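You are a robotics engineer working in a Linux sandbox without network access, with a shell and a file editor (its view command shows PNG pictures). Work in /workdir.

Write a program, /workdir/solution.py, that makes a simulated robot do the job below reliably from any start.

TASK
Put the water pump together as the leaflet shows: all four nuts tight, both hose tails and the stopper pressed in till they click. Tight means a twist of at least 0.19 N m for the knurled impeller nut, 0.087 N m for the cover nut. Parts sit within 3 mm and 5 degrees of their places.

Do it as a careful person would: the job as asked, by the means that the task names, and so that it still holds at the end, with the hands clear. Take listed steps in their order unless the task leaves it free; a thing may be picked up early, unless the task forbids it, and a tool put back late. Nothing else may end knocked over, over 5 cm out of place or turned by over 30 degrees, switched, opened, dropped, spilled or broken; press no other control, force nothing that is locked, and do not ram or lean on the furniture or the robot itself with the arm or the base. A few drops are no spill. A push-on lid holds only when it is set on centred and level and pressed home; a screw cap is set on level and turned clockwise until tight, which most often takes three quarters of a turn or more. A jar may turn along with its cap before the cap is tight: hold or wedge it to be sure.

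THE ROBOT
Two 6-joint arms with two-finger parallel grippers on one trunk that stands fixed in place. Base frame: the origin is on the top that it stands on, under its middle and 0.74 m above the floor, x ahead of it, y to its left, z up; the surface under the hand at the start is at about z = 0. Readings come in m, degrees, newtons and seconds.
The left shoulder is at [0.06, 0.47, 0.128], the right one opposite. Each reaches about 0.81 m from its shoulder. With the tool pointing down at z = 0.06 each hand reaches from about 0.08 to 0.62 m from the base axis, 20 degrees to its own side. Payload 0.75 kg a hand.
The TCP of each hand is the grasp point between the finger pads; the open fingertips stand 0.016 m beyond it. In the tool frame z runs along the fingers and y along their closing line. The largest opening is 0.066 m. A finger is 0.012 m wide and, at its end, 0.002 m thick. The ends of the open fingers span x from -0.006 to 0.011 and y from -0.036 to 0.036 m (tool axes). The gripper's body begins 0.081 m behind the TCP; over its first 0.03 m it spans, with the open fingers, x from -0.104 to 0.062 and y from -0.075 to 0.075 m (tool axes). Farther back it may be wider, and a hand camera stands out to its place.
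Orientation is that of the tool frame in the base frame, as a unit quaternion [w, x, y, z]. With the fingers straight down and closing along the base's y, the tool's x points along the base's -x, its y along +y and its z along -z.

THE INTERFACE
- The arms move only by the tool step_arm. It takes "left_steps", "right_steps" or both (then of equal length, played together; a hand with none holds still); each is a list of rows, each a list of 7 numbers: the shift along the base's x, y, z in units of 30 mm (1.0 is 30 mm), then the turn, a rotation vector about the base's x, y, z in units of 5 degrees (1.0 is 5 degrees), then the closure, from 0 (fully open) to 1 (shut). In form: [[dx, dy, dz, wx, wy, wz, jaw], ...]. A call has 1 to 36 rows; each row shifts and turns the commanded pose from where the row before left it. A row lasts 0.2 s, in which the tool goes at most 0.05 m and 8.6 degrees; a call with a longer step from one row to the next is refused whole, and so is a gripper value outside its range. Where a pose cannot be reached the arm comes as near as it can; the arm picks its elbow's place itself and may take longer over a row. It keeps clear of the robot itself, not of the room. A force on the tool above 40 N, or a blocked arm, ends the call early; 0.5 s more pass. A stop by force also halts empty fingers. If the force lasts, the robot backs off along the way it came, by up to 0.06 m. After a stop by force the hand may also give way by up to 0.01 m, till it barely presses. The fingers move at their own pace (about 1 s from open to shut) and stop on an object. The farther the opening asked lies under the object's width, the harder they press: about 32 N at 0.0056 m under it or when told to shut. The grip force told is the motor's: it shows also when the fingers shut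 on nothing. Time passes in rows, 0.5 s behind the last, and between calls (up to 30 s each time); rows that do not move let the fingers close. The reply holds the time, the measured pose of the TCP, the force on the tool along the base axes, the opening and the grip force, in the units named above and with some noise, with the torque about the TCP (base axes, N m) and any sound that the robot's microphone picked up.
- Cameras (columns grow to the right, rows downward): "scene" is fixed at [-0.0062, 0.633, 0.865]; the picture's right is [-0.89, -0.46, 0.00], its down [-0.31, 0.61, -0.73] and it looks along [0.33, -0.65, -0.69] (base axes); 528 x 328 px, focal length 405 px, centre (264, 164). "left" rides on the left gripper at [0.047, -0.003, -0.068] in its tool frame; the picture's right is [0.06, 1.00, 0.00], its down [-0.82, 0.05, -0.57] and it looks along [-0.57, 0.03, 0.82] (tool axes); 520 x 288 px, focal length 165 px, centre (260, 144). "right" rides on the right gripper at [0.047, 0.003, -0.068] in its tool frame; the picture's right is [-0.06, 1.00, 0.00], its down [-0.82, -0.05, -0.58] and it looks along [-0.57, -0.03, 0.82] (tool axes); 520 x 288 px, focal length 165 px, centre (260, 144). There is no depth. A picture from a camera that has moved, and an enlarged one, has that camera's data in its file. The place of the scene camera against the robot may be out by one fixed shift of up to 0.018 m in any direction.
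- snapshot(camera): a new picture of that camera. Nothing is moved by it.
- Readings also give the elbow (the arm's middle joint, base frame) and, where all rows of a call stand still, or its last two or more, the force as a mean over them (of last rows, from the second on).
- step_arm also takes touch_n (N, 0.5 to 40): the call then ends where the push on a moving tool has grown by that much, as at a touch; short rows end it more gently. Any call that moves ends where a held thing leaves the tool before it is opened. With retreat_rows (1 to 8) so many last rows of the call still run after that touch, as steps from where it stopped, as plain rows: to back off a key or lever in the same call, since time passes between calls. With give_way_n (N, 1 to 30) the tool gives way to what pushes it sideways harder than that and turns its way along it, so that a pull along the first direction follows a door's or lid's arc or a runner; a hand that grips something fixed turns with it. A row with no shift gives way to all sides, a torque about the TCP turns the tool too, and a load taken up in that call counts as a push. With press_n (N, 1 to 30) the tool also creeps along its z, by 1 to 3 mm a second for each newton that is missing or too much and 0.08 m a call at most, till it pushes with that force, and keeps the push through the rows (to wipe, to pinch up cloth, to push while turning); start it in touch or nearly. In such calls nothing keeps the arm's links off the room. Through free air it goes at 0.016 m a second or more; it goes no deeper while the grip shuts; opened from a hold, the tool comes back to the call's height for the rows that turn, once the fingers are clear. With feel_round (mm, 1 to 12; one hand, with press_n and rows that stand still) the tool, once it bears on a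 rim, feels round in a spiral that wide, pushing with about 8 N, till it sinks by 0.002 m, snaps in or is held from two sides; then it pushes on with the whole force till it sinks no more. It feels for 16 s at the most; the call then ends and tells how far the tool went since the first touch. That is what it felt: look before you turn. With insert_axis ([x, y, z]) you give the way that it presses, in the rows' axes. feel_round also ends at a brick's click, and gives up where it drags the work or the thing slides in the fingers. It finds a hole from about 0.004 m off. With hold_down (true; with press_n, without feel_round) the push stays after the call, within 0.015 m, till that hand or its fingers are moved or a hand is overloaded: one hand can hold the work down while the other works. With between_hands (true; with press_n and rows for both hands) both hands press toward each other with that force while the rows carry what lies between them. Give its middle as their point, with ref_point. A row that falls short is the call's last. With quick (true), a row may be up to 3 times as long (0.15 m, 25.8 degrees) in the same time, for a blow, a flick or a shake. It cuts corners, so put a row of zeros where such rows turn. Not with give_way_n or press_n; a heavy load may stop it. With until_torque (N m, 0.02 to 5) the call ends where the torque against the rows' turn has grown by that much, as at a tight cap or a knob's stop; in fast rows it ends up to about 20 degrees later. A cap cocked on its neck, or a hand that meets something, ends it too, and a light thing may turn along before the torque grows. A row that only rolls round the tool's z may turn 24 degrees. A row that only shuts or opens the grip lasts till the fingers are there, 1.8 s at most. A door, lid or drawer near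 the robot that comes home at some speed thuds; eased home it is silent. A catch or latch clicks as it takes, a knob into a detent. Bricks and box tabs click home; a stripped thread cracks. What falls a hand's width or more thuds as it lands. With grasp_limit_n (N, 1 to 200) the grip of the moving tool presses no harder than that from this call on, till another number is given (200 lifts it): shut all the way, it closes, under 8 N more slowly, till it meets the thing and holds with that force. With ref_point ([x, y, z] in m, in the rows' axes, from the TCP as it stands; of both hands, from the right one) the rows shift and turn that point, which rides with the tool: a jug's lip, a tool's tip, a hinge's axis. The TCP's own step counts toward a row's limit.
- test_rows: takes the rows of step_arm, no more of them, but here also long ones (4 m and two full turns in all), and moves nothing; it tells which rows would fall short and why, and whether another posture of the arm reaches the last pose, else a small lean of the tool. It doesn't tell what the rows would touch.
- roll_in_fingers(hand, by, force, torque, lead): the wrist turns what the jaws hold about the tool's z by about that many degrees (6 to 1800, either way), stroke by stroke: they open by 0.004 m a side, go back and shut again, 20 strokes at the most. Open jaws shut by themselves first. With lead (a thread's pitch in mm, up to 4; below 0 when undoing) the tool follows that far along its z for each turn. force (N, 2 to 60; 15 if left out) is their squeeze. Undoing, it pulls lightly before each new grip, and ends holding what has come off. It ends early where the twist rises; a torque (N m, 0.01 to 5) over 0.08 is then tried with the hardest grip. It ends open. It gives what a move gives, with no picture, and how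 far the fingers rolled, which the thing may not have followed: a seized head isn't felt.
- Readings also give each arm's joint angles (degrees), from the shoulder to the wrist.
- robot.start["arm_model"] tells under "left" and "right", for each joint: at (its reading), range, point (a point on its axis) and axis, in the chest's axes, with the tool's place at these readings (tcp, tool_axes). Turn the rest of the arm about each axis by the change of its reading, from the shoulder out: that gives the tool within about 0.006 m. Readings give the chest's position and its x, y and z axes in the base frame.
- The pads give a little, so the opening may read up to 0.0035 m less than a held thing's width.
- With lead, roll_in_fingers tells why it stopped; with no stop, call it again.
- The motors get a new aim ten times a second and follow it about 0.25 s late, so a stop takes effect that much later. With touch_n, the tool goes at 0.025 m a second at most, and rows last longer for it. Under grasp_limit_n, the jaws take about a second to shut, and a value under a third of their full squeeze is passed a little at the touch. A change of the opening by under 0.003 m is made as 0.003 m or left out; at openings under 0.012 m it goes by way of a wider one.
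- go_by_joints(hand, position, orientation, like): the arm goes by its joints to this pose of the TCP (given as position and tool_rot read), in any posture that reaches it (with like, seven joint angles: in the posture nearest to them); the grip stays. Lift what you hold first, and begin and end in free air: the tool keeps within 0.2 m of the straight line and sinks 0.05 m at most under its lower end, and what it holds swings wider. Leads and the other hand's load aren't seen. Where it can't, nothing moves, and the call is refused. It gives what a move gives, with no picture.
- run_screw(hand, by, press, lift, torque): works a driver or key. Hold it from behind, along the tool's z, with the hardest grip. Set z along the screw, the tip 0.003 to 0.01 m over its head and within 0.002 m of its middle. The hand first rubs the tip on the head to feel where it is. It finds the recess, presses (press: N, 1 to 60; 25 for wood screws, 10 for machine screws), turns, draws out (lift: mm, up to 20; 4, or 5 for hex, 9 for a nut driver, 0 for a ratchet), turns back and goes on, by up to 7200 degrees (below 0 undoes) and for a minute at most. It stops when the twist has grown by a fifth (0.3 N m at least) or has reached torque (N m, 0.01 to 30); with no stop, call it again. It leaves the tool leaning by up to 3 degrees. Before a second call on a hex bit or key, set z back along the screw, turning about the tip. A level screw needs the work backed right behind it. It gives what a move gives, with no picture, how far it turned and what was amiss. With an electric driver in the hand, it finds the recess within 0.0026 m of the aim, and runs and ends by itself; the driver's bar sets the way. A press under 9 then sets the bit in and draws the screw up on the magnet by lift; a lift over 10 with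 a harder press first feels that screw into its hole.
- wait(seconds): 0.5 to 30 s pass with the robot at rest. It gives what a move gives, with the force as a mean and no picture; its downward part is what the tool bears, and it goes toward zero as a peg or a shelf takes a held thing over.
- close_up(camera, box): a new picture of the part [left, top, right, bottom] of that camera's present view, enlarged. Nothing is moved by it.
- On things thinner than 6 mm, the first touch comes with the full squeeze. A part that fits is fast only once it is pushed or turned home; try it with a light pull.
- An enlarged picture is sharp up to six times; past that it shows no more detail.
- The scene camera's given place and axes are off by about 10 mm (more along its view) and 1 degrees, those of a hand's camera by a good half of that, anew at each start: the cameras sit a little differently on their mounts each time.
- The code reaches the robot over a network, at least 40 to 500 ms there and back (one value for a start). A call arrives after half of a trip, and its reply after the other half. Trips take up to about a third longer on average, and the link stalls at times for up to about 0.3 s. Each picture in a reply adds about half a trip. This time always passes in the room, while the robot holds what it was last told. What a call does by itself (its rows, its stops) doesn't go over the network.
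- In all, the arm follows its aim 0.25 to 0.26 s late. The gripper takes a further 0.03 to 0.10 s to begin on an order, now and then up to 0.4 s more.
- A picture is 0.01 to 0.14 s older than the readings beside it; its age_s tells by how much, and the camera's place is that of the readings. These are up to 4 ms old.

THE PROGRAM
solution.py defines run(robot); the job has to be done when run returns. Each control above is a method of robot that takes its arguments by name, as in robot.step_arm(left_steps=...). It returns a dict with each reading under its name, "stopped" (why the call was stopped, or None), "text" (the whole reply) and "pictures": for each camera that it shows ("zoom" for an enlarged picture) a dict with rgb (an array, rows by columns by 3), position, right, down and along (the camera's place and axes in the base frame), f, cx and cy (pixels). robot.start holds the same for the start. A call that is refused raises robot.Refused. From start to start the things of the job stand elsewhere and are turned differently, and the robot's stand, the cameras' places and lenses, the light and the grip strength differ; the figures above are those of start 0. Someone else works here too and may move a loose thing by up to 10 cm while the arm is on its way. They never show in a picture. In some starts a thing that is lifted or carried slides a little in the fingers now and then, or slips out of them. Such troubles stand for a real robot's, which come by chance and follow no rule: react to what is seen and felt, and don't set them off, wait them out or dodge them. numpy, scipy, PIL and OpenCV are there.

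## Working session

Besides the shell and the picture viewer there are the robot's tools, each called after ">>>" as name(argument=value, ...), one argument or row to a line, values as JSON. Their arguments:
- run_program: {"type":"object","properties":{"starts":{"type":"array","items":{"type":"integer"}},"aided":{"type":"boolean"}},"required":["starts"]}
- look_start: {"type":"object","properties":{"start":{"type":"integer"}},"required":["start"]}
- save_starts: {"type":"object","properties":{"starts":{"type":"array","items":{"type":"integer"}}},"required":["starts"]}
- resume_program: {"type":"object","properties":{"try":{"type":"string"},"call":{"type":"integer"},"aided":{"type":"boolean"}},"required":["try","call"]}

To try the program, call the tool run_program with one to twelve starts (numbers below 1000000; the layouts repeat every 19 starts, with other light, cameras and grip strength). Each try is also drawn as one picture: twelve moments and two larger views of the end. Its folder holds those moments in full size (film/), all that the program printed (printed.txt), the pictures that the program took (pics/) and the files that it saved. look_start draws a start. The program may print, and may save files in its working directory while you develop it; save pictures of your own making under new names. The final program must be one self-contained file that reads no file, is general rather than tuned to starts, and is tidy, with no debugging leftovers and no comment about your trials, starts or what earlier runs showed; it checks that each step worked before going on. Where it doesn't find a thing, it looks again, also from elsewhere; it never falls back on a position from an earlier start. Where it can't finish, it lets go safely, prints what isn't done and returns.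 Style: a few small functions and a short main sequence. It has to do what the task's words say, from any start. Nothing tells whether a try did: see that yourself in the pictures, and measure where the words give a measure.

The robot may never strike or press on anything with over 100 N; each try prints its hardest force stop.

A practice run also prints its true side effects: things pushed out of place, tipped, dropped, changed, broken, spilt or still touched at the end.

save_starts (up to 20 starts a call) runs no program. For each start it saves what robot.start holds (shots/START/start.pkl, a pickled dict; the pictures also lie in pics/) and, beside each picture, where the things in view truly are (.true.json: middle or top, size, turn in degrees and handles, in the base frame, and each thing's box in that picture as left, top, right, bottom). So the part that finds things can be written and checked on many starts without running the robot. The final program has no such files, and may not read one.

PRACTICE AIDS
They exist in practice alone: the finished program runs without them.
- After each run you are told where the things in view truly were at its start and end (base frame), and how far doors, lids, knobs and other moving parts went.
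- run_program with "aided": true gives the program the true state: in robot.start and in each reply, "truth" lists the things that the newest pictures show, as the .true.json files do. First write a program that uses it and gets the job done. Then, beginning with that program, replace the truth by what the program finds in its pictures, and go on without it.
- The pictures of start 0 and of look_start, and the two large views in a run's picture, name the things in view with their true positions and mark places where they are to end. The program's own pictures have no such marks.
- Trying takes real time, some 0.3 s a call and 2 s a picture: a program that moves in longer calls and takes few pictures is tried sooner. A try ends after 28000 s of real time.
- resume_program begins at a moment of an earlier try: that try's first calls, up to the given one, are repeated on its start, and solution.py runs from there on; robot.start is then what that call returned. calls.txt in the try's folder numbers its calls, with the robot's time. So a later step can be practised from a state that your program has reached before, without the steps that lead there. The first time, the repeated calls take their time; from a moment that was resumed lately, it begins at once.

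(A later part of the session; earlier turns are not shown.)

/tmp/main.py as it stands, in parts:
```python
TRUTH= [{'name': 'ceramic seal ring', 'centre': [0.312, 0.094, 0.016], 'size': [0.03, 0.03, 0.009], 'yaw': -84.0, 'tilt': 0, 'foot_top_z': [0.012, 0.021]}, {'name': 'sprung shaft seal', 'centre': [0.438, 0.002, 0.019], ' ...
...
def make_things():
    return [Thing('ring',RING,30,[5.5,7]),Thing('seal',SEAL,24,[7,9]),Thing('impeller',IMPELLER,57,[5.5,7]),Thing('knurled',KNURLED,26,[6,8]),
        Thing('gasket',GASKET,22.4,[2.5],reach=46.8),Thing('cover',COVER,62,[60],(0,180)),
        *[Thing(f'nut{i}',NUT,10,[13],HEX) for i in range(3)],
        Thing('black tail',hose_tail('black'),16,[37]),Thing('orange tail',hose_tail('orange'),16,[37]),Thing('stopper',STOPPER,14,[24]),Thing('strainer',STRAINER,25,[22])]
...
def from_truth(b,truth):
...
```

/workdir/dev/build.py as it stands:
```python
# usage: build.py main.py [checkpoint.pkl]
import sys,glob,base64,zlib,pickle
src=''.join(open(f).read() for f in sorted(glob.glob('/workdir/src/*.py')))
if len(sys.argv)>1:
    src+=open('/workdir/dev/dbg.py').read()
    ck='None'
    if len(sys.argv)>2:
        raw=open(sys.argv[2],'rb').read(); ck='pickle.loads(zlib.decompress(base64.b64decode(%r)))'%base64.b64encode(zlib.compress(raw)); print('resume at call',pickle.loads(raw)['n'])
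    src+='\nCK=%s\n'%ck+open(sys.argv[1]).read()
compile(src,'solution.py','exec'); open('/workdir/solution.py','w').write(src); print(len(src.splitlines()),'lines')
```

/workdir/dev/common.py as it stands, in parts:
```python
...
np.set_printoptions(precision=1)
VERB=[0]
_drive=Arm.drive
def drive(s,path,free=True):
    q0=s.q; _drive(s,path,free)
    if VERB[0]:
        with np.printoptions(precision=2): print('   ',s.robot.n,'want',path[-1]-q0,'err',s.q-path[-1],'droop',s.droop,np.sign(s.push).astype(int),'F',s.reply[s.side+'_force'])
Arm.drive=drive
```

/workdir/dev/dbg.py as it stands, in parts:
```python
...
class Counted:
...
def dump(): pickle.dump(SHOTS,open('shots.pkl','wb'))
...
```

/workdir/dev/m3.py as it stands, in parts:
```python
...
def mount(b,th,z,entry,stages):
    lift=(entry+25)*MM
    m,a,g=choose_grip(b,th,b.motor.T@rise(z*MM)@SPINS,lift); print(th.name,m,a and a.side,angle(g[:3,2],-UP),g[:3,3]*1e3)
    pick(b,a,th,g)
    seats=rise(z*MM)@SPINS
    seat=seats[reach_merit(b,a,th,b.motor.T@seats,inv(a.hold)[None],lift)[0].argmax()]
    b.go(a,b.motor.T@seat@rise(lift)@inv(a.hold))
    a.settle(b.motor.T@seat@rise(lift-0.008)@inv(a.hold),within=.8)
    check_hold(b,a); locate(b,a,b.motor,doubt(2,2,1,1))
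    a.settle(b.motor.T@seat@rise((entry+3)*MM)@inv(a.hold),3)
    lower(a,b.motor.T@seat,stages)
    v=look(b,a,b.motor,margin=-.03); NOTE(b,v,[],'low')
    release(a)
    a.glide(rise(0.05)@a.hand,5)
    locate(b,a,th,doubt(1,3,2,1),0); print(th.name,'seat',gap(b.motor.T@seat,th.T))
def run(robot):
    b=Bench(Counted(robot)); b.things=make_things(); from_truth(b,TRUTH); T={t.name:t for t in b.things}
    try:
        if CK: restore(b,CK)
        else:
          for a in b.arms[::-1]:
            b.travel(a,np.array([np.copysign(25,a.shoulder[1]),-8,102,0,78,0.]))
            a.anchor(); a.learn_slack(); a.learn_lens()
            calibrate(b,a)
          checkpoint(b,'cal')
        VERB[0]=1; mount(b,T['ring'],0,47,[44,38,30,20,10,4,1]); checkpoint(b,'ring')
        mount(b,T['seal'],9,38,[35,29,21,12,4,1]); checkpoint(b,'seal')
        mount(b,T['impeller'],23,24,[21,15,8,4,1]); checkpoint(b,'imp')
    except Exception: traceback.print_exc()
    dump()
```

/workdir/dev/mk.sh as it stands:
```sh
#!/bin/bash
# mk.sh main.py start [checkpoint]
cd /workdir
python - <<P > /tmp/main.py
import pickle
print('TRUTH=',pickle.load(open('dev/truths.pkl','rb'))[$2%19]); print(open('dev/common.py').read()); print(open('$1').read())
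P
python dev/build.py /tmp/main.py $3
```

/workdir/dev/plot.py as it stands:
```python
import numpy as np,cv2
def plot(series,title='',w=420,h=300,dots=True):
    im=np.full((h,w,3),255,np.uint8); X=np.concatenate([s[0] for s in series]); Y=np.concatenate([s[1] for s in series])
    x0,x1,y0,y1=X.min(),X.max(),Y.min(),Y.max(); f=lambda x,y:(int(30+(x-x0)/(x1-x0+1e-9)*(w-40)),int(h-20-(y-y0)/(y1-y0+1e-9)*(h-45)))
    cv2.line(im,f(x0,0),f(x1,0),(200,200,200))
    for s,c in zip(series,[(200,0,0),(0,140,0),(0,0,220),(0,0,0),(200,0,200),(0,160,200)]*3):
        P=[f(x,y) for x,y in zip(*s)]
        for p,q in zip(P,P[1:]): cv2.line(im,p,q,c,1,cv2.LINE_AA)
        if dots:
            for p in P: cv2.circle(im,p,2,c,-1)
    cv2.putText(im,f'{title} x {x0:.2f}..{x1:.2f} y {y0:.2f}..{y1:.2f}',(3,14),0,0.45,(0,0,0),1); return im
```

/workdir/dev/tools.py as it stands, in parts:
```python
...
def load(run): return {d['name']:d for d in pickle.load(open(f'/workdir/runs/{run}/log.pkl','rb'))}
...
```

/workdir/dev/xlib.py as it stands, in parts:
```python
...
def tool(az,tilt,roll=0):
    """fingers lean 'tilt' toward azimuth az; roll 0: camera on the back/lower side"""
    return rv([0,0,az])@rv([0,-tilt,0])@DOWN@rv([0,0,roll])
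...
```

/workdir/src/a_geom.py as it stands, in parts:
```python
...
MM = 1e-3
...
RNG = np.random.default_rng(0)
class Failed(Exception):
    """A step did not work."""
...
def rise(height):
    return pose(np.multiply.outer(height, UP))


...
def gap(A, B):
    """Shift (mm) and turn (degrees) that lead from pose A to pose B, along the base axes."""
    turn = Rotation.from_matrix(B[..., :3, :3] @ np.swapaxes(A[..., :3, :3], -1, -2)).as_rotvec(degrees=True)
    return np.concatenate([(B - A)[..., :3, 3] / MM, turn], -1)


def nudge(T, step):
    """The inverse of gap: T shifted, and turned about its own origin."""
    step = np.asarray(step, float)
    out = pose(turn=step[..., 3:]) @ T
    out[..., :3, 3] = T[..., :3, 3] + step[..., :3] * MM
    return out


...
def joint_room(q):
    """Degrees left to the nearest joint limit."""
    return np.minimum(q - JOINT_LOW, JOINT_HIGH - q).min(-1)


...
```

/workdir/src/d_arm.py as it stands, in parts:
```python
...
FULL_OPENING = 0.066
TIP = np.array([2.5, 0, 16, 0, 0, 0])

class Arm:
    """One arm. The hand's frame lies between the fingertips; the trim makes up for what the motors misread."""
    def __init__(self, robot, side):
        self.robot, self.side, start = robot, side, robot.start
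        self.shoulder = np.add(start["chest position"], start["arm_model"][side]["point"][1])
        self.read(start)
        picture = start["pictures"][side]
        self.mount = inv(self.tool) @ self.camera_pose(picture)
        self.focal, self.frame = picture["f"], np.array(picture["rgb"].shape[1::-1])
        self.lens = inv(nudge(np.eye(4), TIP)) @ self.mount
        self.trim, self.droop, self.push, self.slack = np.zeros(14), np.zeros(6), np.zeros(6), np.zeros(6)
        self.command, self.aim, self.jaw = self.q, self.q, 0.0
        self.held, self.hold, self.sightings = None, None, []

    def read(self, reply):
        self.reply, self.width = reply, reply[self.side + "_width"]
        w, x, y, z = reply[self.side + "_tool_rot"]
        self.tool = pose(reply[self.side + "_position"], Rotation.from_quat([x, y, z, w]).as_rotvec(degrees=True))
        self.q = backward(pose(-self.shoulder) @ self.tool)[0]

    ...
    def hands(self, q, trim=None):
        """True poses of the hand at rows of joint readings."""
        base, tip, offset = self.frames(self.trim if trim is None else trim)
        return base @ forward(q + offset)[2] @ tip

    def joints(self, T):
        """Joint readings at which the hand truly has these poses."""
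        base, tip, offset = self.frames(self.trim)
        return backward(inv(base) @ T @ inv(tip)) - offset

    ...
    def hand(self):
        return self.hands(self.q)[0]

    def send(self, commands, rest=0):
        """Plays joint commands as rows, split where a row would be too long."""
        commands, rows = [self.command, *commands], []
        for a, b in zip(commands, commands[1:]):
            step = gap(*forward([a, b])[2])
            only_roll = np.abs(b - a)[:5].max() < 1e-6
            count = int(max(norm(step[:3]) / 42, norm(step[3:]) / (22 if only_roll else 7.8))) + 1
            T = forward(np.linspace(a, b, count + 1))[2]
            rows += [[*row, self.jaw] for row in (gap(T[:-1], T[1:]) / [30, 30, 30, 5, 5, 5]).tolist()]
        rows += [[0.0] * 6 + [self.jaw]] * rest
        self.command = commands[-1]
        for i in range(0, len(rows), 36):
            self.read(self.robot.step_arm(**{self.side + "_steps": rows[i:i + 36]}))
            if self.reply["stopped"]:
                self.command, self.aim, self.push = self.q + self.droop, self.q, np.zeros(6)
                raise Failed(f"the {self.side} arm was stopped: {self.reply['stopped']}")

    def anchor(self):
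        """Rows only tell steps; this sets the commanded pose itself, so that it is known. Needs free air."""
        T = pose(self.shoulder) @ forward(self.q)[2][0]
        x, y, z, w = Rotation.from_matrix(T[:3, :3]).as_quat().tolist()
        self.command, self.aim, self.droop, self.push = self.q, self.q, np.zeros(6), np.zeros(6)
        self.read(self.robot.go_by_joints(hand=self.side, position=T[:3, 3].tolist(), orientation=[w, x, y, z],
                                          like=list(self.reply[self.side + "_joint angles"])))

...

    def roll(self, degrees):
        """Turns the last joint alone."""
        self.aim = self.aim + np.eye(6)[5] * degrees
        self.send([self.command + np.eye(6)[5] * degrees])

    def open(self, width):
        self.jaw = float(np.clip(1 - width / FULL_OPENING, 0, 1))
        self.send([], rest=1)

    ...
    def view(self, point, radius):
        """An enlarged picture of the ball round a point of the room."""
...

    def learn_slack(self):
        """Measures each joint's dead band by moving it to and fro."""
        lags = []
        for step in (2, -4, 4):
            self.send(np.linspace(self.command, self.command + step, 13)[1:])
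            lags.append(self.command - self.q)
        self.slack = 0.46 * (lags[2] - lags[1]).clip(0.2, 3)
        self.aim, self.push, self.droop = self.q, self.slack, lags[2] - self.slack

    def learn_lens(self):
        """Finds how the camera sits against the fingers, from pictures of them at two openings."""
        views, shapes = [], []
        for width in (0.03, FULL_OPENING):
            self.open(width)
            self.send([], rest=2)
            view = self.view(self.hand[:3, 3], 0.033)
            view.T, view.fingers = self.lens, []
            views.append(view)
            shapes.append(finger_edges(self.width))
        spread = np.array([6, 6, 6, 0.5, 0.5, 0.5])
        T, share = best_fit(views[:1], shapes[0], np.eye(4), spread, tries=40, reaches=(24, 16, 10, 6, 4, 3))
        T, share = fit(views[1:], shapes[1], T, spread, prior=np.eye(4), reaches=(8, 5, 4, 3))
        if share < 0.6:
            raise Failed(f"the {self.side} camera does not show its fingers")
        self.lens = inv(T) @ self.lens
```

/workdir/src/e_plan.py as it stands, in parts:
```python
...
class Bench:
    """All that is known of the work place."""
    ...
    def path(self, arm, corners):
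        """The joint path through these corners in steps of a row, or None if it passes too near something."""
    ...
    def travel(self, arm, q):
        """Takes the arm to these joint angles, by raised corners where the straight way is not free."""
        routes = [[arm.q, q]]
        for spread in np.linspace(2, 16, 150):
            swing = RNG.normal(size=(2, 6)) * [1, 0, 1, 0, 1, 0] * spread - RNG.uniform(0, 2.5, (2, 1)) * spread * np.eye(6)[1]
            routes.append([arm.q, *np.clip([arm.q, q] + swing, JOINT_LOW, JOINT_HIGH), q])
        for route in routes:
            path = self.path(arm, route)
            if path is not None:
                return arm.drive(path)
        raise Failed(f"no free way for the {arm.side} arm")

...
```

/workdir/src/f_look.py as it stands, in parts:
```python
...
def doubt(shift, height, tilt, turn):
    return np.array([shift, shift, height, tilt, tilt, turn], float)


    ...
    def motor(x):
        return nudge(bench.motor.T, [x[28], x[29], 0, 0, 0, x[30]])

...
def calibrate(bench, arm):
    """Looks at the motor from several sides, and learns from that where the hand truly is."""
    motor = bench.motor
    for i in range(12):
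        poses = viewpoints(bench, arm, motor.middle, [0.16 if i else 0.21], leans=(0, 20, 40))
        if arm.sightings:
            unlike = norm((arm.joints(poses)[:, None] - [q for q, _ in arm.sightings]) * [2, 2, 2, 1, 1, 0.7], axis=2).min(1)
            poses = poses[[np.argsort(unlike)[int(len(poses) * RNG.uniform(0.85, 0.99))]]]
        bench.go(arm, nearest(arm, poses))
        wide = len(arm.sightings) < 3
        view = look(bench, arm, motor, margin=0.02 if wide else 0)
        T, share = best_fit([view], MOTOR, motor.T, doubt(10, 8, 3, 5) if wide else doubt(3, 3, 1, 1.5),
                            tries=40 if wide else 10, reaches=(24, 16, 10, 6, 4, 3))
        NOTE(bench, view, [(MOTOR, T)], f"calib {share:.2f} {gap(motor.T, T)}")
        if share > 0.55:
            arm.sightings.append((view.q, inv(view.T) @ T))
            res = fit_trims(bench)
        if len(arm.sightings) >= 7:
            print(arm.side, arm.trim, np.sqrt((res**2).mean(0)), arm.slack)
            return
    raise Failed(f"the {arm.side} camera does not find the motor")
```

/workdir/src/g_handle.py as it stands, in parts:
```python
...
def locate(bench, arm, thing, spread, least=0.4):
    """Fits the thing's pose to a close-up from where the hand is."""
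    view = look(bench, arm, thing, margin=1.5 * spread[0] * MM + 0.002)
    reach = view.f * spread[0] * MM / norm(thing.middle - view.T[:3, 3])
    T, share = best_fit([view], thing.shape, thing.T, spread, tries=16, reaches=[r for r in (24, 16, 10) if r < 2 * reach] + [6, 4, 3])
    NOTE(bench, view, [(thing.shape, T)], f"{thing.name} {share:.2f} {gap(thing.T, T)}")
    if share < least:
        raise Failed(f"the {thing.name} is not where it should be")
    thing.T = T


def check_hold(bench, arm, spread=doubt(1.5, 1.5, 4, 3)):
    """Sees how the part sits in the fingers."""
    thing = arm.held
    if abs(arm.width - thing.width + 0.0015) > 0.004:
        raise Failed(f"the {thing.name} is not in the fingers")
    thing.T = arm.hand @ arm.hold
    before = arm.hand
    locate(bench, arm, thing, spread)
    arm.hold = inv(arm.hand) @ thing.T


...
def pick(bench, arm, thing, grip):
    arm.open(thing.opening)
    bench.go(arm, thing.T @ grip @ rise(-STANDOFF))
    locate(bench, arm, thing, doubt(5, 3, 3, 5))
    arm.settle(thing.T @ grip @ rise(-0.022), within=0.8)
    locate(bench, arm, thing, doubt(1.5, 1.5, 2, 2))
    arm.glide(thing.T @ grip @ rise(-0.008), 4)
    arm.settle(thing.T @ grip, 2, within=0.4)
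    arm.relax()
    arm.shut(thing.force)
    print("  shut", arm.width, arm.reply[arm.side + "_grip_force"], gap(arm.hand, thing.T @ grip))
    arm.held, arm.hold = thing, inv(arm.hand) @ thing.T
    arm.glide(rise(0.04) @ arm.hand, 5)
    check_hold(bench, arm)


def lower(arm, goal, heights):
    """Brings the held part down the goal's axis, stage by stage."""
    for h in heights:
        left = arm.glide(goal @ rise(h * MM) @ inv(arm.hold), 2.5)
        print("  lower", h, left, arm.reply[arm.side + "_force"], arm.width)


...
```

```bash
cd /workdir && python - <<'E'
import pickle,sys; sys.path.insert(0,'dev')
from plot import *
D=[pickle.load(open(f'runs/019_start{s}/hyst.pkl','rb')) for s in(0,3)]
ims=[plot([(np.array([l[0][j] for l in L]),np.array([l[1][j] for l in L])) for L in D],f'J{j+1}',480,380) for j in range(6)]
cv2.imwrite('/tmp/v.png',np.vstack([np.hstack(ims[:3]),np.hstack(ims[3:])]))
E
python - <<'E'
import pickle,numpy as np
np.set_printoptions(precision=2,suppress=True,linewidth=170)
L=pickle.load(open('/workdir/runs/019_start0/hyst.pkl','rb'))
for l in L[44:76:2]: print(l[0]-l[1],l[2])
E
```

```text
[ 0.03 -1.92 -0.31 -0.16 -0.32  0.01] [-1.9, -0.1, -6.8]
[ 0.12 -1.54 -0.19 -0.13 -0.06  0.13] [0.4, 1.6, -2.1]
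[ 0.06 -1.3   0.11  0.1  -0.19  0.04] [2.9, 1.7, 0.2]
[ 0.02 -0.94 -0.17  0.28  0.17  0.11] [5.3, 4.6, 6.2]
[ 0.1  -0.65 -0.06  0.06 -0.13  0.08] [-2.4, -4.0, -2.5]
[ 0.13 -0.33  0.   -0.11 -0.03  0.05] [0.5, -0.5, 1.2]
[ 0.02 -0.14 -0.12  0.11  0.07  0.02] [2.5, 1.1, 5.3]
[ 0.09 -0.19 -0.05  0.17  0.02  0.18] [-0.5, -2.1, -0.7]
[ 0.09 -0.09  0.12  0.15  0.01  0.21] [0.6, 1.2, 5.9]
[ 0.14 -0.28  0.16  0.2  -0.23  0.2 ] [1.3, 2.2, 5.1]
[ 0.23 -0.04  0.05  0.09  0.06  0.36] [1.9, -0.2, 4.7]
[ 0.15 -0.29  0.03  0.13 -0.17  0.17] [3.5, 2.8, 5.6]
[ 0.08 -0.15  0.11  0.05  0.04  0.18] [-0.1, -0.9, 0.7]
[ 0.09 -0.09  0.05  0.13  0.02  0.18] [1.3, 0.5, 5.5]
[ 0.11 -0.21 -0.26  0.13 -0.05  0.09] [-2.5, -3.2, -1.7]
[-0.05 -0.05 -0.19  0.22  0.21  0.04] [-0.4, -0.7, 2.3]
```

View /tmp/v.png

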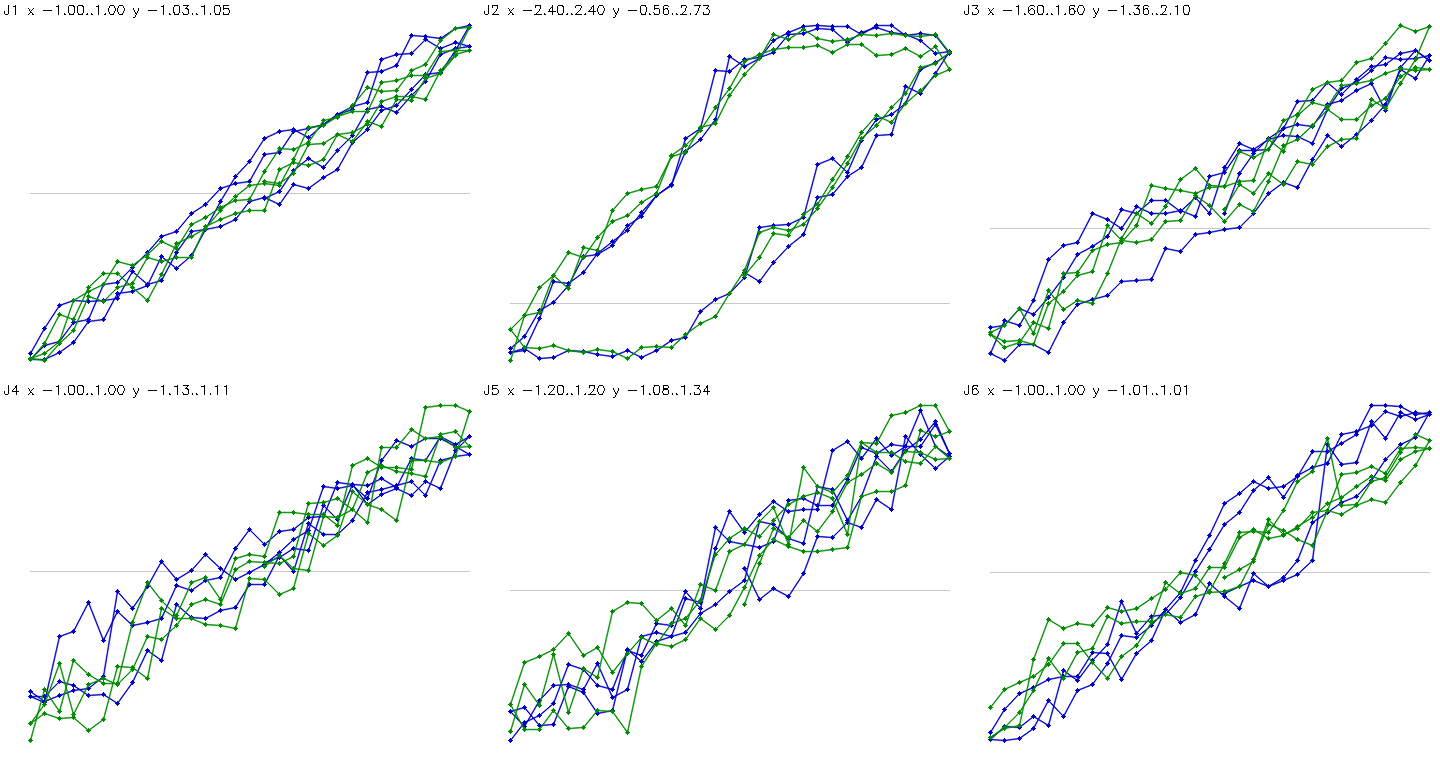

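```bash
cd /workdir && cat > dev/m4.py <<'E'
def run(robot):
    b=Bench(Counted(robot)); b.things=make_things(); from_truth(b,TRUTH); log=[]
    try:
        a=b.arms[1]
        b.travel(a,np.array([50,15,55,0,90,0.])); a.anchor(); c0=a.command.copy()
        def rec(tag,pic=False):
            r=a.reply; j=np.array(r['right_joint angles'])[[0,1,3,4,5,6]]+[0,11.3,-11.3,0,0,0]; qp=None
            q=a.q.copy()
            if pic: a.view(a.hand[:3,3],0.03); qp=a.q-c0
            log.append((tag,a.command-c0,q-c0,j-c0,qp,r['right_position'],r['right_tool_rot'],r['right_force']))
        for i in range(8): a.send([],rest=1); rec('rest',i>3)
        for i in range(4): a.read(robot.wait(seconds=0.5)); rec('wait')
        amp=np.array([1,2.4,1.6,1,1.2,1])
        for u in np.linspace(0,1,16)[1:]:
            a.send([c0+amp*u]); rec('step',u>.6)
        for i in range(4): a.send([],rest=1); rec('rest',i>1)
    except Exception: traceback.print_exc()
    pickle.dump(log,open('hyst.pkl','wb'))
E
dev/mk.sh dev/m4.py 0
```

```text
869 lines
```

>>> run_program(
  starts=[0],
)

```text
start 0: the program ran to its end; ended at 34 s after 45 calls; force stops 0; side effects: none; picture: runs/020_start0/film.png
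truly, at the start (base frame, m): ceramic seal ring middle [0.312, 0.094, 0.016], turned -84.0 degrees; sprung shaft seal middle [0.438, 0.002, 0.019], turned -85.0 degrees; brass impeller middle [0.202, 0.141, 0.019], turned 12.0 degrees; pump gasket middle [0.4, 0.095, 0.026], turned -90.0 degrees; pump cover middle [0.364, -0.424, 0.046], turned -46.0 degrees; inlet strainer middle [0.369, -0.277, 0.028], turned 25.0 degrees; knurled impeller nut middle [0.48, -0.179, 0.018], turned 180.0 degrees; cover nut middle [0.282, 0.016, 0.017], turned -177.0 degrees; cover nut middle [0.422, -0.238, 0.017], turned -177.0 degrees; cover nut middle [0.495, -0.133, 0.017], turned -176.0 degrees; black hose tail middle [0.17, -0.347, 0.014], turned 62.0 degrees; orange hose tail middle [0.491, -0.069, 0.026], turned 33.0 degrees; priming stopper middle [0.203, -0.145, 0.019], turned 133.0 degrees; pump motor middle [0.33, -0.15, 0.098], turned -90.0 degrees; pump work board middle [0.475, -0.15, 0.006], turned -90.0 degrees; nut driver middle [0.5, -0.35, 0.027], turned -90.0 degrees
truly, at the end (base frame, m): ceramic seal ring middle [0.312, 0.094, 0.016], turned -84.0 degrees; sprung shaft seal middle [0.438, 0.002, 0.019], turned -85.0 degrees; brass impeller middle [0.202, 0.141, 0.019], turned 12.0 degrees; pump gasket middle [0.4, 0.095, 0.026], turned -90.0 degrees; pump cover middle [0.364, -0.424, 0.046], turned -46.0 degrees; knurled impeller nut middle [0.48, -0.179, 0.018], turned 180.0 degrees; cover nut middle [0.282, 0.016, 0.017], turned -177.0 degrees; cover nut middle [0.495, -0.133, 0.017], turned -176.0 degrees; black hose tail middle [0.17, -0.347, 0.014], turned 62.0 degrees; orange hose tail middle [0.491, -0.069, 0.026], turned 33.0 degrees; priming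 stopper middle [0.203, -0.145, 0.019], turned 133.0 degrees; pump motor middle [0.33, -0.15, 0.098], turned -90.0 degrees; pump work board middle [0.475, -0.15, 0.006], turned -90.0 degrees; gasket rest middle [0.4, 0.095, 0.018], turned -90.0 degrees; pump leaflet middle [0.644, -0.02, 0.145], turned -90.0 degrees; nut driver middle [0.5, -0.35, 0.027], turned -90.0 degrees
```

```bash
cd /workdir && python - <<'E'
import pickle,numpy as np
np.set_printoptions(precision=2,suppress=True,linewidth=220,floatmode='fixed',sign=' ')
L=pickle.load(open('/workdir/runs/020_start0/hyst.pkl','rb'))
for l in L: print(l[0],l[2],l[3],l[4] if l[4] is not None else '',l[5])
E
```

```text
rest [-0.04  0.17  0.26  0.07 -0.07 -0.13] [-0.01  0.30  0.00  0.03  0.11 -0.20]  [0.3382, -0.1382, 0.3282]
rest [-0.04  0.17  0.29  0.07 -0.09 -0.13] [-0.01  0.30  0.00  0.03  0.11 -0.20]  [0.3382, -0.1382, 0.3281]
rest [-0.04  0.17  0.29  0.07 -0.09 -0.13] [-0.01  0.30  0.00  0.03  0.11 -0.20]  [0.3382, -0.1382, 0.3281]
rest [-0.04  0.17  0.29  0.07 -0.09 -0.13] [-0.01  0.30  0.00  0.03  0.11 -0.20]  [0.3382, -0.1382, 0.3281]
rest [-0.04  0.17  0.29  0.07 -0.09 -0.13] [-0.01  0.30  0.00  0.03  0.11 -0.20] [-0.02  0.22  0.24  0.06 -0.13 -0.05] [0.3382, -0.1382, 0.3281]
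rest [-0.04  0.17  0.29  0.07 -0.09 -0.13] [-0.01  0.30  0.00  0.03  0.11 -0.20] [-0.02  0.22  0.24  0.06 -0.13 -0.05] [0.3382, -0.1382, 0.3281]
rest [-0.04  0.17  0.29  0.07 -0.09 -0.13] [-0.01  0.30  0.00  0.03  0.11 -0.20] [-0.02  0.22  0.24  0.06 -0.13 -0.05] [0.3382, -0.1382, 0.3281]
rest [-0.04  0.17  0.29  0.07 -0.09 -0.13] [-0.01  0.30  0.00  0.03  0.11 -0.20] [-0.02  0.22  0.24  0.06 -0.13 -0.05] [0.3382, -0.1382, 0.3281]
wait [-0.04  0.17  0.29  0.07 -0.09 -0.13] [-0.01  0.30  0.00  0.03  0.11 -0.20]  [0.3382, -0.1382, 0.3281]
wait [-0.04  0.17  0.29  0.07 -0.09 -0.13] [-0.01  0.30  0.00  0.03  0.11 -0.20]  [0.3382, -0.1382, 0.3281]
wait [-0.04  0.17  0.29  0.07 -0.09 -0.13] [-0.01  0.30  0.00  0.03  0.11 -0.20]  [0.3382, -0.1382, 0.3281]
wait [-0.04  0.17  0.29  0.07 -0.09 -0.13] [-0.01  0.30  0.00  0.03  0.11 -0.20]  [0.3382, -0.1382, 0.3281]
step [-0.04  0.35  0.05  0.08  0.22 -0.24] [-0.01  0.40  0.00  0.03  0.21 -0.20]  [0.3382, -0.1382, 0.3278]
step [ 0.06  0.27  0.52 -0.01 -0.02 -0.16] [-0.01  0.40  0.20  0.03  0.21 -0.20]  [0.3377, -0.1381, 0.3258]
step [ 0.20  0.55  0.41  0.09  0.13  0.00] [ 0.19  0.70  0.30  0.03  0.21 -0.10]  [0.337, -0.1367, 0.3243]
step [ 0.18  0.94  0.38  0.18  0.50 -0.06] [ 0.19  1.00  0.30  0.13  0.51 -0.10]  [0.337, -0.1365, 0.3211]
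step [ 0.34  0.85  0.79  0.07  0.32  0.18] [ 0.39  1.00  0.50  0.13  0.51  0.10]  [0.3361, -0.1363, 0.3195]
step [ 0.38  0.93  0.89  0.32  0.40  0.15] [ 0.39  1.00  0.70  0.43  0.51  0.10]  [0.3351, -0.1357, 0.3182]
step [ 0.41  1.17  0.94  0.30  0.38  0.22] [ 0.39  1.30  0.70  0.43  0.51  0.10]  [0.3355, -0.135, 0.3161]
step [ 0.38  1.71  0.87  0.48  0.84  0.27] [ 0.39  1.80  0.70  0.33  1.01  0.20]  [0.3354, -0.1345, 0.312]
step [ 0.51  1.83  0.73  0.39  1.01  0.39] [ 0.49  1.80  0.80  0.33  0.91  0.30]  [0.3349, -0.134, 0.3118]
step [ 0.51  1.72  1.08  0.65  0.79  0.33] [ 0.49  1.80  0.90  0.63  0.81  0.30] [ 0.54  1.72  1.09  0.63  0.64  0.45] [0.334, -0.1336, 0.3108]
step [ 0.51  2.18  1.11  0.68  1.17  0.37] [ 0.49  2.30  1.00  0.63  1.31  0.30] [ 0.53  2.21  1.01  0.65  1.13  0.46] [0.334, -0.1335, 0.3068]
step [ 0.62  2.18  1.21  0.65  1.07  0.48] [ 0.59  2.30  1.10  0.63  1.21  0.50] [ 0.67  2.21  1.25  0.64  0.90  0.63] [0.3335, -0.1329, 0.3063]
step [ 0.66  2.15  1.54  0.83  0.92  0.64] [ 0.69  2.30  1.30  0.83  1.11  0.60] [ 0.71  2.31  1.47  0.84  0.86  0.71] [0.3327, -0.1325, 0.3047]
step [ 0.90  2.33  1.48  0.78  1.06  0.77] [ 0.89  2.40  1.40  0.83  1.11  0.70] [ 0.94  2.44  1.47  0.81  0.91  0.92] [0.3315, -0.1313, 0.3036]
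step [ 0.98  2.75  1.46  0.80  1.53  0.80] [ 0.99  2.80  1.40  0.83  1.51  0.90] [ 1.00  2.72  1.57  0.81  1.33  0.96] [0.3308, -0.1311, 0.3001]
rest [ 0.98  2.75  1.49  0.80  1.51  0.80] [ 0.99  2.80  1.40  0.83  1.51  0.90]  [0.3308, -0.1311, 0.3]
rest [ 0.98  2.75  1.49  0.80  1.51  0.80] [ 0.99  2.80  1.40  0.83  1.51  0.90]  [0.3308, -0.1311, 0.3]
rest [ 0.98  2.75  1.49  0.80  1.51  0.80] [ 0.99  2.80  1.40  0.83  1.51  0.90] [ 1.01  2.71  1.58  0.81  1.33  0.97] [0.3308, -0.1311, 0.3]
rest [ 0.98  2.75  1.49  0.80  1.51  0.80] [ 0.99  2.80  1.40  0.83  1.51  0.90] [ 1.01  2.71  1.58  0.81  1.33  0.97] [0.3308, -0.1311, 0.3]
```

```bash
cd /workdir && cat > dev/m4.py <<'E'
def run(robot):
    b=Bench(Counted(robot)); b.things=make_things(); from_truth(b,TRUTH); log=[]
    try:
        a=b.arms[1]
        b.travel(a,np.array([35,10,70,0,85,0.])); a.anchor()
        for j,st,n in[(4,.06,18),(3,.06,18),(0,.04,18),(2,.08,18),(1,.12,24)]:
            c0=a.command.copy(); q0=a.q.copy(); p0=a.tool.copy()
            for i in list(range(1,n+1))+list(range(n-1,-1,-1)):
                a.send([c0+np.eye(6)[j]*st*i]); log.append((j,st*i,a.q-q0,gap(p0,a.tool)))
    except Exception: traceback.print_exc()
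    pickle.dump(log,open('hyst.pkl','wb'))
E
dev/mk.sh dev/m4.py 0
```

```text
862 lines
```

>>> run_program(
  starts=[0],
)

```text
start 0: the program ran to its end; ended at 169 s after 194 calls; force stops 0; side effects: none; picture: runs/021_start0/film.png
truly, at the start (base frame, m): ceramic seal ring middle [0.312, 0.094, 0.016], turned -84.0 degrees; sprung shaft seal middle [0.438, 0.002, 0.019], turned -85.0 degrees; brass impeller middle [0.202, 0.141, 0.019], turned 12.0 degrees; pump gasket middle [0.4, 0.095, 0.026], turned -90.0 degrees; pump cover middle [0.364, -0.424, 0.046], turned -46.0 degrees; inlet strainer middle [0.369, -0.277, 0.028], turned 25.0 degrees; knurled impeller nut middle [0.48, -0.179, 0.018], turned 180.0 degrees; cover nut middle [0.282, 0.016, 0.017], turned -177.0 degrees; cover nut middle [0.422, -0.238, 0.017], turned -177.0 degrees; cover nut middle [0.495, -0.133, 0.017], turned -176.0 degrees; black hose tail middle [0.17, -0.347, 0.014], turned 62.0 degrees; orange hose tail middle [0.491, -0.069, 0.026], turned 33.0 degrees; priming stopper middle [0.203, -0.145, 0.019], turned 133.0 degrees; pump motor middle [0.33, -0.15, 0.098], turned -90.0 degrees; pump work board middle [0.475, -0.15, 0.006], turned -90.0 degrees; nut driver middle [0.5, -0.35, 0.027], turned -90.0 degrees
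truly, at the end (base frame, m): ceramic seal ring middle [0.312, 0.094, 0.016], turned -84.0 degrees; sprung shaft seal middle [0.438, 0.002, 0.019], turned -85.0 degrees; brass impeller middle [0.202, 0.141, 0.019], turned 12.0 degrees; pump gasket middle [0.4, 0.095, 0.026], turned -90.0 degrees; pump cover middle [0.364, -0.424, 0.046], turned -46.0 degrees; knurled impeller nut middle [0.48, -0.179, 0.018], turned 180.0 degrees; cover nut middle [0.282, 0.016, 0.017], turned -177.0 degrees; cover nut middle [0.422, -0.238, 0.017], turned -177.0 degrees; cover nut middle [0.495, -0.133, 0.017], turned -176.0 degrees; black hose tail middle [0.17, -0.347, 0.014], turned 62.0 degrees; orange hose tail middle [0.491, -0.069, 0.026], turned 33.0 degrees; priming stopper middle [0.203, -0.145, 0.019], turned 133.0 degrees; pump motor middle [0.33, -0.15, 0.098], turned -90.0 degrees; pump work board middle [0.475, -0.15, 0.006], turned -90.0 degrees; nut driver middle [0.5, -0.35, 0.027], turned -90.0 degrees; pump leaflet middle [0.644, -0.02, 0.145], turned -90.0 degrees
```

```bash
cd /workdir && python - <<'E'
import pickle,sys; sys.path.insert(0,'dev')
from plot import *
L=pickle.load(open(f'runs/021_start0/hyst.pkl','rb'))
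ims=[]
for j in range(5):
    M=[l for l in L if l[0]==j]; x=np.array([l[1] for l in M])
    ims.append(plot([(x,np.array([l[3][k] for l in M])) for k in range(3)],f'J{j+1} tcp mm',480,380))
ims.append(ims[0]*0)
cv2.imwrite('/tmp/v.png',np.vstack([np.hstack(ims[:3]),np.hstack(ims[3:])]))
E
```

```text
(no output)
```

View /tmp/v.png

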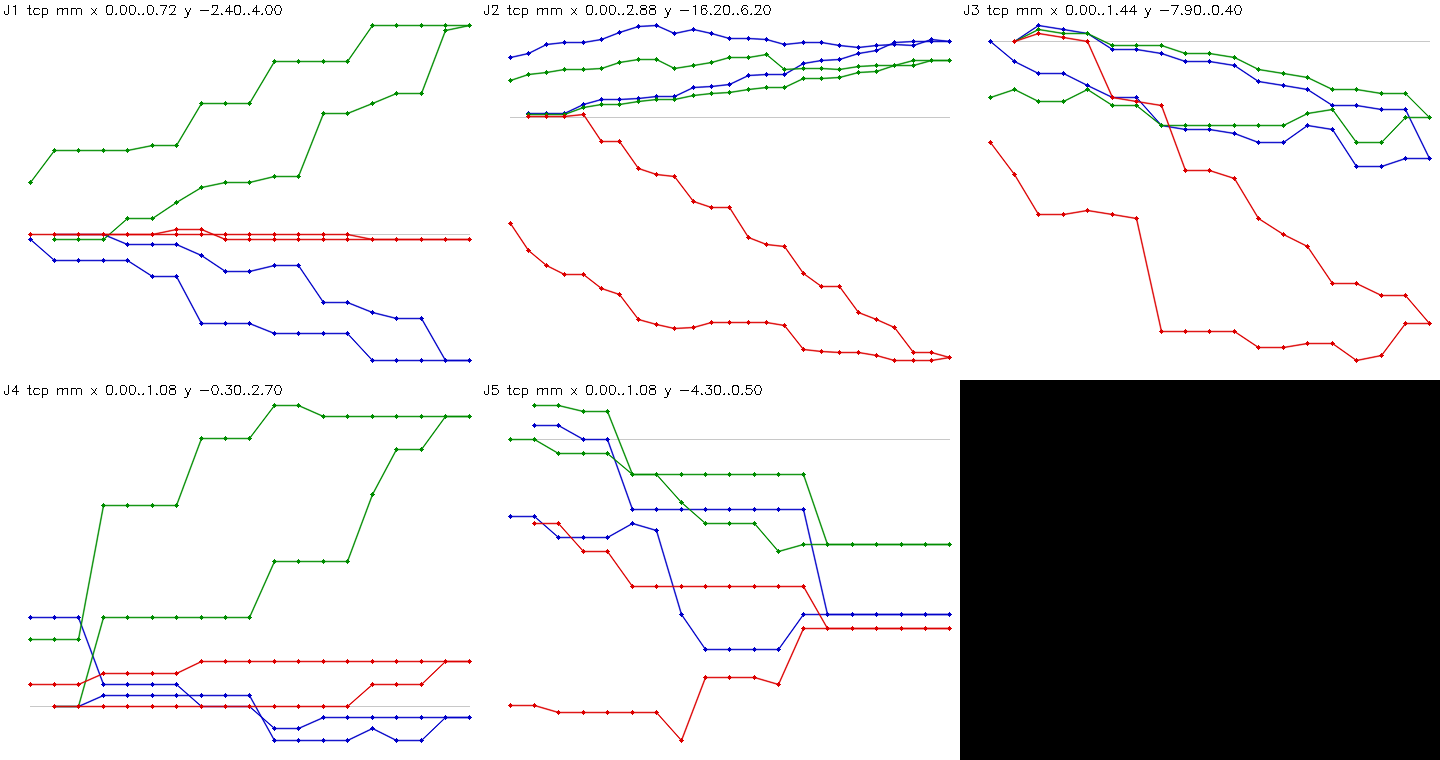

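```bash
cd /workdir && cat > dev/m4.py <<'E'
def run(robot):
    b=Bench(Counted(robot)); b.things=make_things(); from_truth(b,TRUTH); log=[]
    try:
        a=b.arms[1]
        for q0 in ([50,15,58,0,85,0.],[20,-5,92,10,88,30.]):
          b.travel(a,np.array(q0)); a.anchor(); T0=a.hands(np.array(q0))[0]
          lag={1:np.array([.1,0,.1,.15,.1,.2]),-1:np.array([-.1,-1.9,-.5,-.15,-.2,-.2])}
          def go(T,pace):
            s=a.hands(a.aim)[0]; st=gap(s,T); n=int(norm(st[:3])/pace)+1
            path=a.joints(np.array([nudge(s,st*(i+1)/n) for i in range(n)])); d=np.diff([a.aim,*path],axis=0)
            a.send(path+np.where(d>0,lag[1],lag[-1])); a.aim=path[-1]; return gap(T,a.hand)
          for dist,pace in((24,1),(24,3),(24,8),(8,1),(8,3)):
            E=[]
            for i in range(7):
                T=nudge(T0,np.r_[RNG.normal(size=3)*.7,0,0,0])
                go(rise(dist*MM)@T,8); E.append(go(T,pace))
            E=np.array(E); print(dist,pace,'mean',E.mean(0).round(2).tolist(),'sd',E.std(0).round(2).tolist())
    except Exception: traceback.print_exc()
E
dev/mk.sh dev/m4.py 0
```

```text
869 lines
```

>>> run_program(
  starts=[0],
)

```text
start 0: the program ran to its end; ended at 272 s after 144 calls; force stops 0; side effects: none; picture: runs/022_start0/film.png
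truly, at the start (base frame, m): ceramic seal ring middle [0.312, 0.094, 0.016], turned -84.0 degrees; sprung shaft seal middle [0.438, 0.002, 0.019], turned -85.0 degrees; brass impeller middle [0.202, 0.141, 0.019], turned 12.0 degrees; pump gasket middle [0.4, 0.095, 0.026], turned -90.0 degrees; pump cover middle [0.364, -0.424, 0.046], turned -46.0 degrees; inlet strainer middle [0.369, -0.277, 0.028], turned 25.0 degrees; knurled impeller nut middle [0.48, -0.179, 0.018], turned 180.0 degrees; cover nut middle [0.282, 0.016, 0.017], turned -177.0 degrees; cover nut middle [0.422, -0.238, 0.017], turned -177.0 degrees; cover nut middle [0.495, -0.133, 0.017], turned -176.0 degrees; black hose tail middle [0.17, -0.347, 0.014], turned 62.0 degrees; orange hose tail middle [0.491, -0.069, 0.026], turned 33.0 degrees; priming stopper middle [0.203, -0.145, 0.019], turned 133.0 degrees; pump motor middle [0.33, -0.15, 0.098], turned -90.0 degrees; pump work board middle [0.475, -0.15, 0.006], turned -90.0 degrees; nut driver middle [0.5, -0.35, 0.027], turned -90.0 degrees
truly, at the end (base frame, m): ceramic seal ring middle [0.312, 0.094, 0.016], turned -84.0 degrees; sprung shaft seal middle [0.438, 0.002, 0.019], turned -85.0 degrees; brass impeller middle [0.202, 0.141, 0.019], turned 12.0 degrees; pump gasket middle [0.4, 0.095, 0.026], turned -90.0 degrees; pump cover middle [0.364, -0.424, 0.046], turned -46.0 degrees; inlet strainer middle [0.369, -0.277, 0.028], turned 25.0 degrees; knurled impeller nut middle [0.48, -0.179, 0.018], turned 180.0 degrees; cover nut middle [0.282, 0.016, 0.017], turned -177.0 degrees; cover nut middle [0.422, -0.238, 0.017], turned -177.0 degrees; cover nut middle [0.495, -0.133, 0.017], turned -176.0 degrees; black hose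 tail middle [0.17, -0.347, 0.014], turned 62.0 degrees; orange hose tail middle [0.491, -0.069, 0.026], turned 33.0 degrees; priming stopper middle [0.203, -0.145, 0.019], turned 133.0 degrees; pump motor middle [0.33, -0.15, 0.098], turned -90.0 degrees; nut driver middle [0.5, -0.35, 0.027], turned -90.0 degrees; pump work board middle [0.475, -0.15, 0.006], turned -90.0 degrees
24 1 mean [-1.02, -2.97, -2.24, -0.16, 0.03, -0.13] sd [0.71, 1.38, 0.75, 0.12, 0.09, 0.19]
24 3 mean [-1.4, -4.16, -3.18, -0.07, 0.1, -0.14] sd [0.57, 0.55, 0.62, 0.08, 0.08, 0.18]
24 8 mean [-0.9, -3.62, -4.04, -0.22, 0.16, -0.26] sd [0.77, 0.39, 0.57, 0.08, 0.19, 0.2]
8 1 mean [-0.72, -4.54, -3.84, -0.19, 0.13, -0.27] sd [0.51, 0.52, 0.35, 0.13, 0.11, 0.21]
8 3 mean [-0.86, -4.77, -3.73, -0.12, 0.14, -0.05] sd [0.51, 0.32, 0.41, 0.15, 0.15, 0.19]
24 1 mean [-2.59, -1.57, 2.03, -0.05, -0.57, -0.11] sd [1.09, 0.28, 1.11, 0.05, 0.09, 0.19]
24 3 mean [-4.41, -2.47, 0.03, 0.06, -0.53, 0.1] sd [0.24, 0.31, 0.35, 0.08, 0.13, 0.13]
24 8 mean [-4.32, -2.58, -0.11, 0.13, -0.55, -0.04] sd [0.35, 0.48, 0.45, 0.11, 0.14, 0.14]
8 1 mean [-4.79, -3.15, -0.09, 0.33, -0.55, -0.12] sd [0.37, 0.33, 0.59, 0.06, 0.21, 0.11]
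8 3 mean [-5.21, -3.73, -0.6, 0.32, -0.46, 0.02] sd [0.52, 0.27, 0.36, 0.09, 0.16, 0.15]
```

```bash
cd /workdir && python - <<'E'
s=open('src/d_arm.py').read()
a=s.index('    def drive('); b=s.index('    def roll(')
s=s[:a]+'''    def drive(self, path, learn=0.8):
        """Leads the joints along the path, each commanded ahead by its friction's dead band, the way it moves.

        In free air the error that is left is learned as lag; in touch (learn=0) it tells of the push."""
        commands, turned = [], self.aim
        for q in path:
            moved = np.abs(q - turned) > 0.08
            self.push, turned = np.where(moved, np.sign(q - turned) * DEAD_BAND, self.push), np.where(moved, q, turned)
            commands.append(q + self.lag + self.push)
        self.aim = path[-1]
        self.send(commands)
        self.lag = self.lag + learn * (self.aim - self.q)

    def glide(self, T, pace=4, learn=0.8):
        """Moves the hand straight to pose T by at most so many mm a row; gives what is left of the way."""
        start = self.hands(self.aim)[0]
        step = gap(start, T)
        count = int(max(norm(step[:3]), 3 * norm(step[3:])) / pace) + 1
        path = self.joints(np.array([nudge(start, step * (i + 1) / count) for i in range(count)]))
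        if joint_room(path).min() < -3 or np.abs(np.diff([self.aim, *path], axis=0)).max() > 40:
            raise Failed(f"the {self.side} arm does not reach")
        self.drive(path, learn)
        return gap(self.hand, T)

    def settle(self, T, depth=1.5, within=0.45):
        """Glides to pose T and works off the rest of the error without the shoulder, which moves only in jerks."""
        miss = self.glide(T, 3, learn=0)
        weight = np.array([3, 3, 1 / depth, 2, 2, 2])
        for _ in range(10):
            if norm(miss[:2]) < within and abs(miss[2]) < depth and norm(miss[3:]) < 1:
                break
            effect = gap(self.hand, self.hands(self.q + 0.01 * np.eye(6))).T / 0.01
            effect[:, 1] *= abs(self.aim[1] - self.q[1]) > 0.35
            self.lag = self.lag + 0.7 * np.linalg.lstsq(weight[:, None] * effect, weight * miss, rcond=None)[0]
            miss = self.glide(T, learn=0)
        return miss

    def relax(self):
        """Commands the joints to where they are, so that the hand does not push."""
        self.aim, self.push = self.q, np.zeros(6)
        self.send([self.q + self.lag])

'''+s[b:]
a=s.index('    def learn_slack'); b=s.index('    def learn_lens'); s=s[:a]+s[b:]
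s=s.replace("self.trim, self.droop, self.push, self.slack = np.zeros(14), np.zeros(6), np.zeros(6), np.zeros(6)","self.trim, self.lag, self.push = np.zeros(14), np.zeros(6), np.zeros(6)")
s=s.replace("self.q + self.droop, self.q","self.q + self.lag, self.q")
s=s.replace("self.command, self.aim, self.droop, self.push = self.q, self.q, np.zeros(6), np.zeros(6)","self.command, self.aim, self.lag, self.push = self.q, self.q, USUAL_LAG, np.zeros(6)")
s=s.replace("TIP = np","DEAD_BAND = np.array([0.06, 0.85, 0.25, 0.08, 0.08, 0.1])\nUSUAL_LAG = np.array([0, -0.9, -0.3, 0, 0, 0])\nTIP = np")
open('src/d_arm.py','w').write(s)
s=open('src/e_plan.py').read()
s=s.replace("routes = [[arm.q, q]]","routes = [[arm.aim, q]]").replace("routes.append([arm.q, *np.clip([arm.q, q]","routes.append([arm.aim, *np.clip([arm.aim, q]").replace("return arm.drive(path)","return arm.drive(path, learn=0.5)")
open('src/e_plan.py','w').write(s)
s=open('src/f_look.py').read()
s=s.replace(", arm.slack)",")")
open('src/f_look.py','w').write(s)
s=open('src/g_handle.py').read()
s=s.replace("arm.settle(thing.T @ grip @ rise(-0.022), within=0.8)","arm.glide(thing.T @ grip @ rise(-0.024))")
s=s.replace("""    arm.glide(thing.T @ grip @ rise(-0.008), 4)
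    arm.settle(thing.T @ grip, 2, within=0.4)
    arm.relax()
""","""    arm.glide(thing.T @ grip @ rise(-0.011))
    arm.settle(thing.T @ grip, depth=0.8, within=0.7)
""")
s=s.replace("spread=doubt(1.5, 1.5, 4, 3)","spread=doubt(3, 2, 5, 3)").replace("tries=16","tries=24")
s=s.replace("inv(arm.hold), 2.5)","inv(arm.hold), 3, learn=0)")
open('src/g_handle.py','w').write(s)
s=open('dev/common.py').read()
s=s[:s.index('VERB=[0]')]+'''VERB=[0]
_glide=Arm.glide
def glide(s,T,*a,**k):
    m=_glide(s,T,*a,**k)
    if VERB[0]: print('    g',s.robot.n,m,'lag',s.lag)
    return m
Arm.glide=glide
'''
open('dev/common.py','w').write(s)
s=open('dev/m3.py').read()
s=s.replace("a.learn_slack(); ","").replace("a.settle(b.motor.T@seat@rise(lift-0.008)@inv(a.hold),within=.8)","a.glide(b.motor.T@seat@rise(lift-0.011)@inv(a.hold))").replace("inv(a.hold),3)","inv(a.hold))")
s=s.replace("[44,38,30,20,10,4,1]","[41,28,14,2]").replace("[35,29,21,12,4,1]","[32,19,2]").replace("[21,15,8,4,1]","[18,8,2]")
open('dev/m3.py','w').write(s)
E
dev/mk.sh dev/m3.py 0
```

```text
880 lines
```

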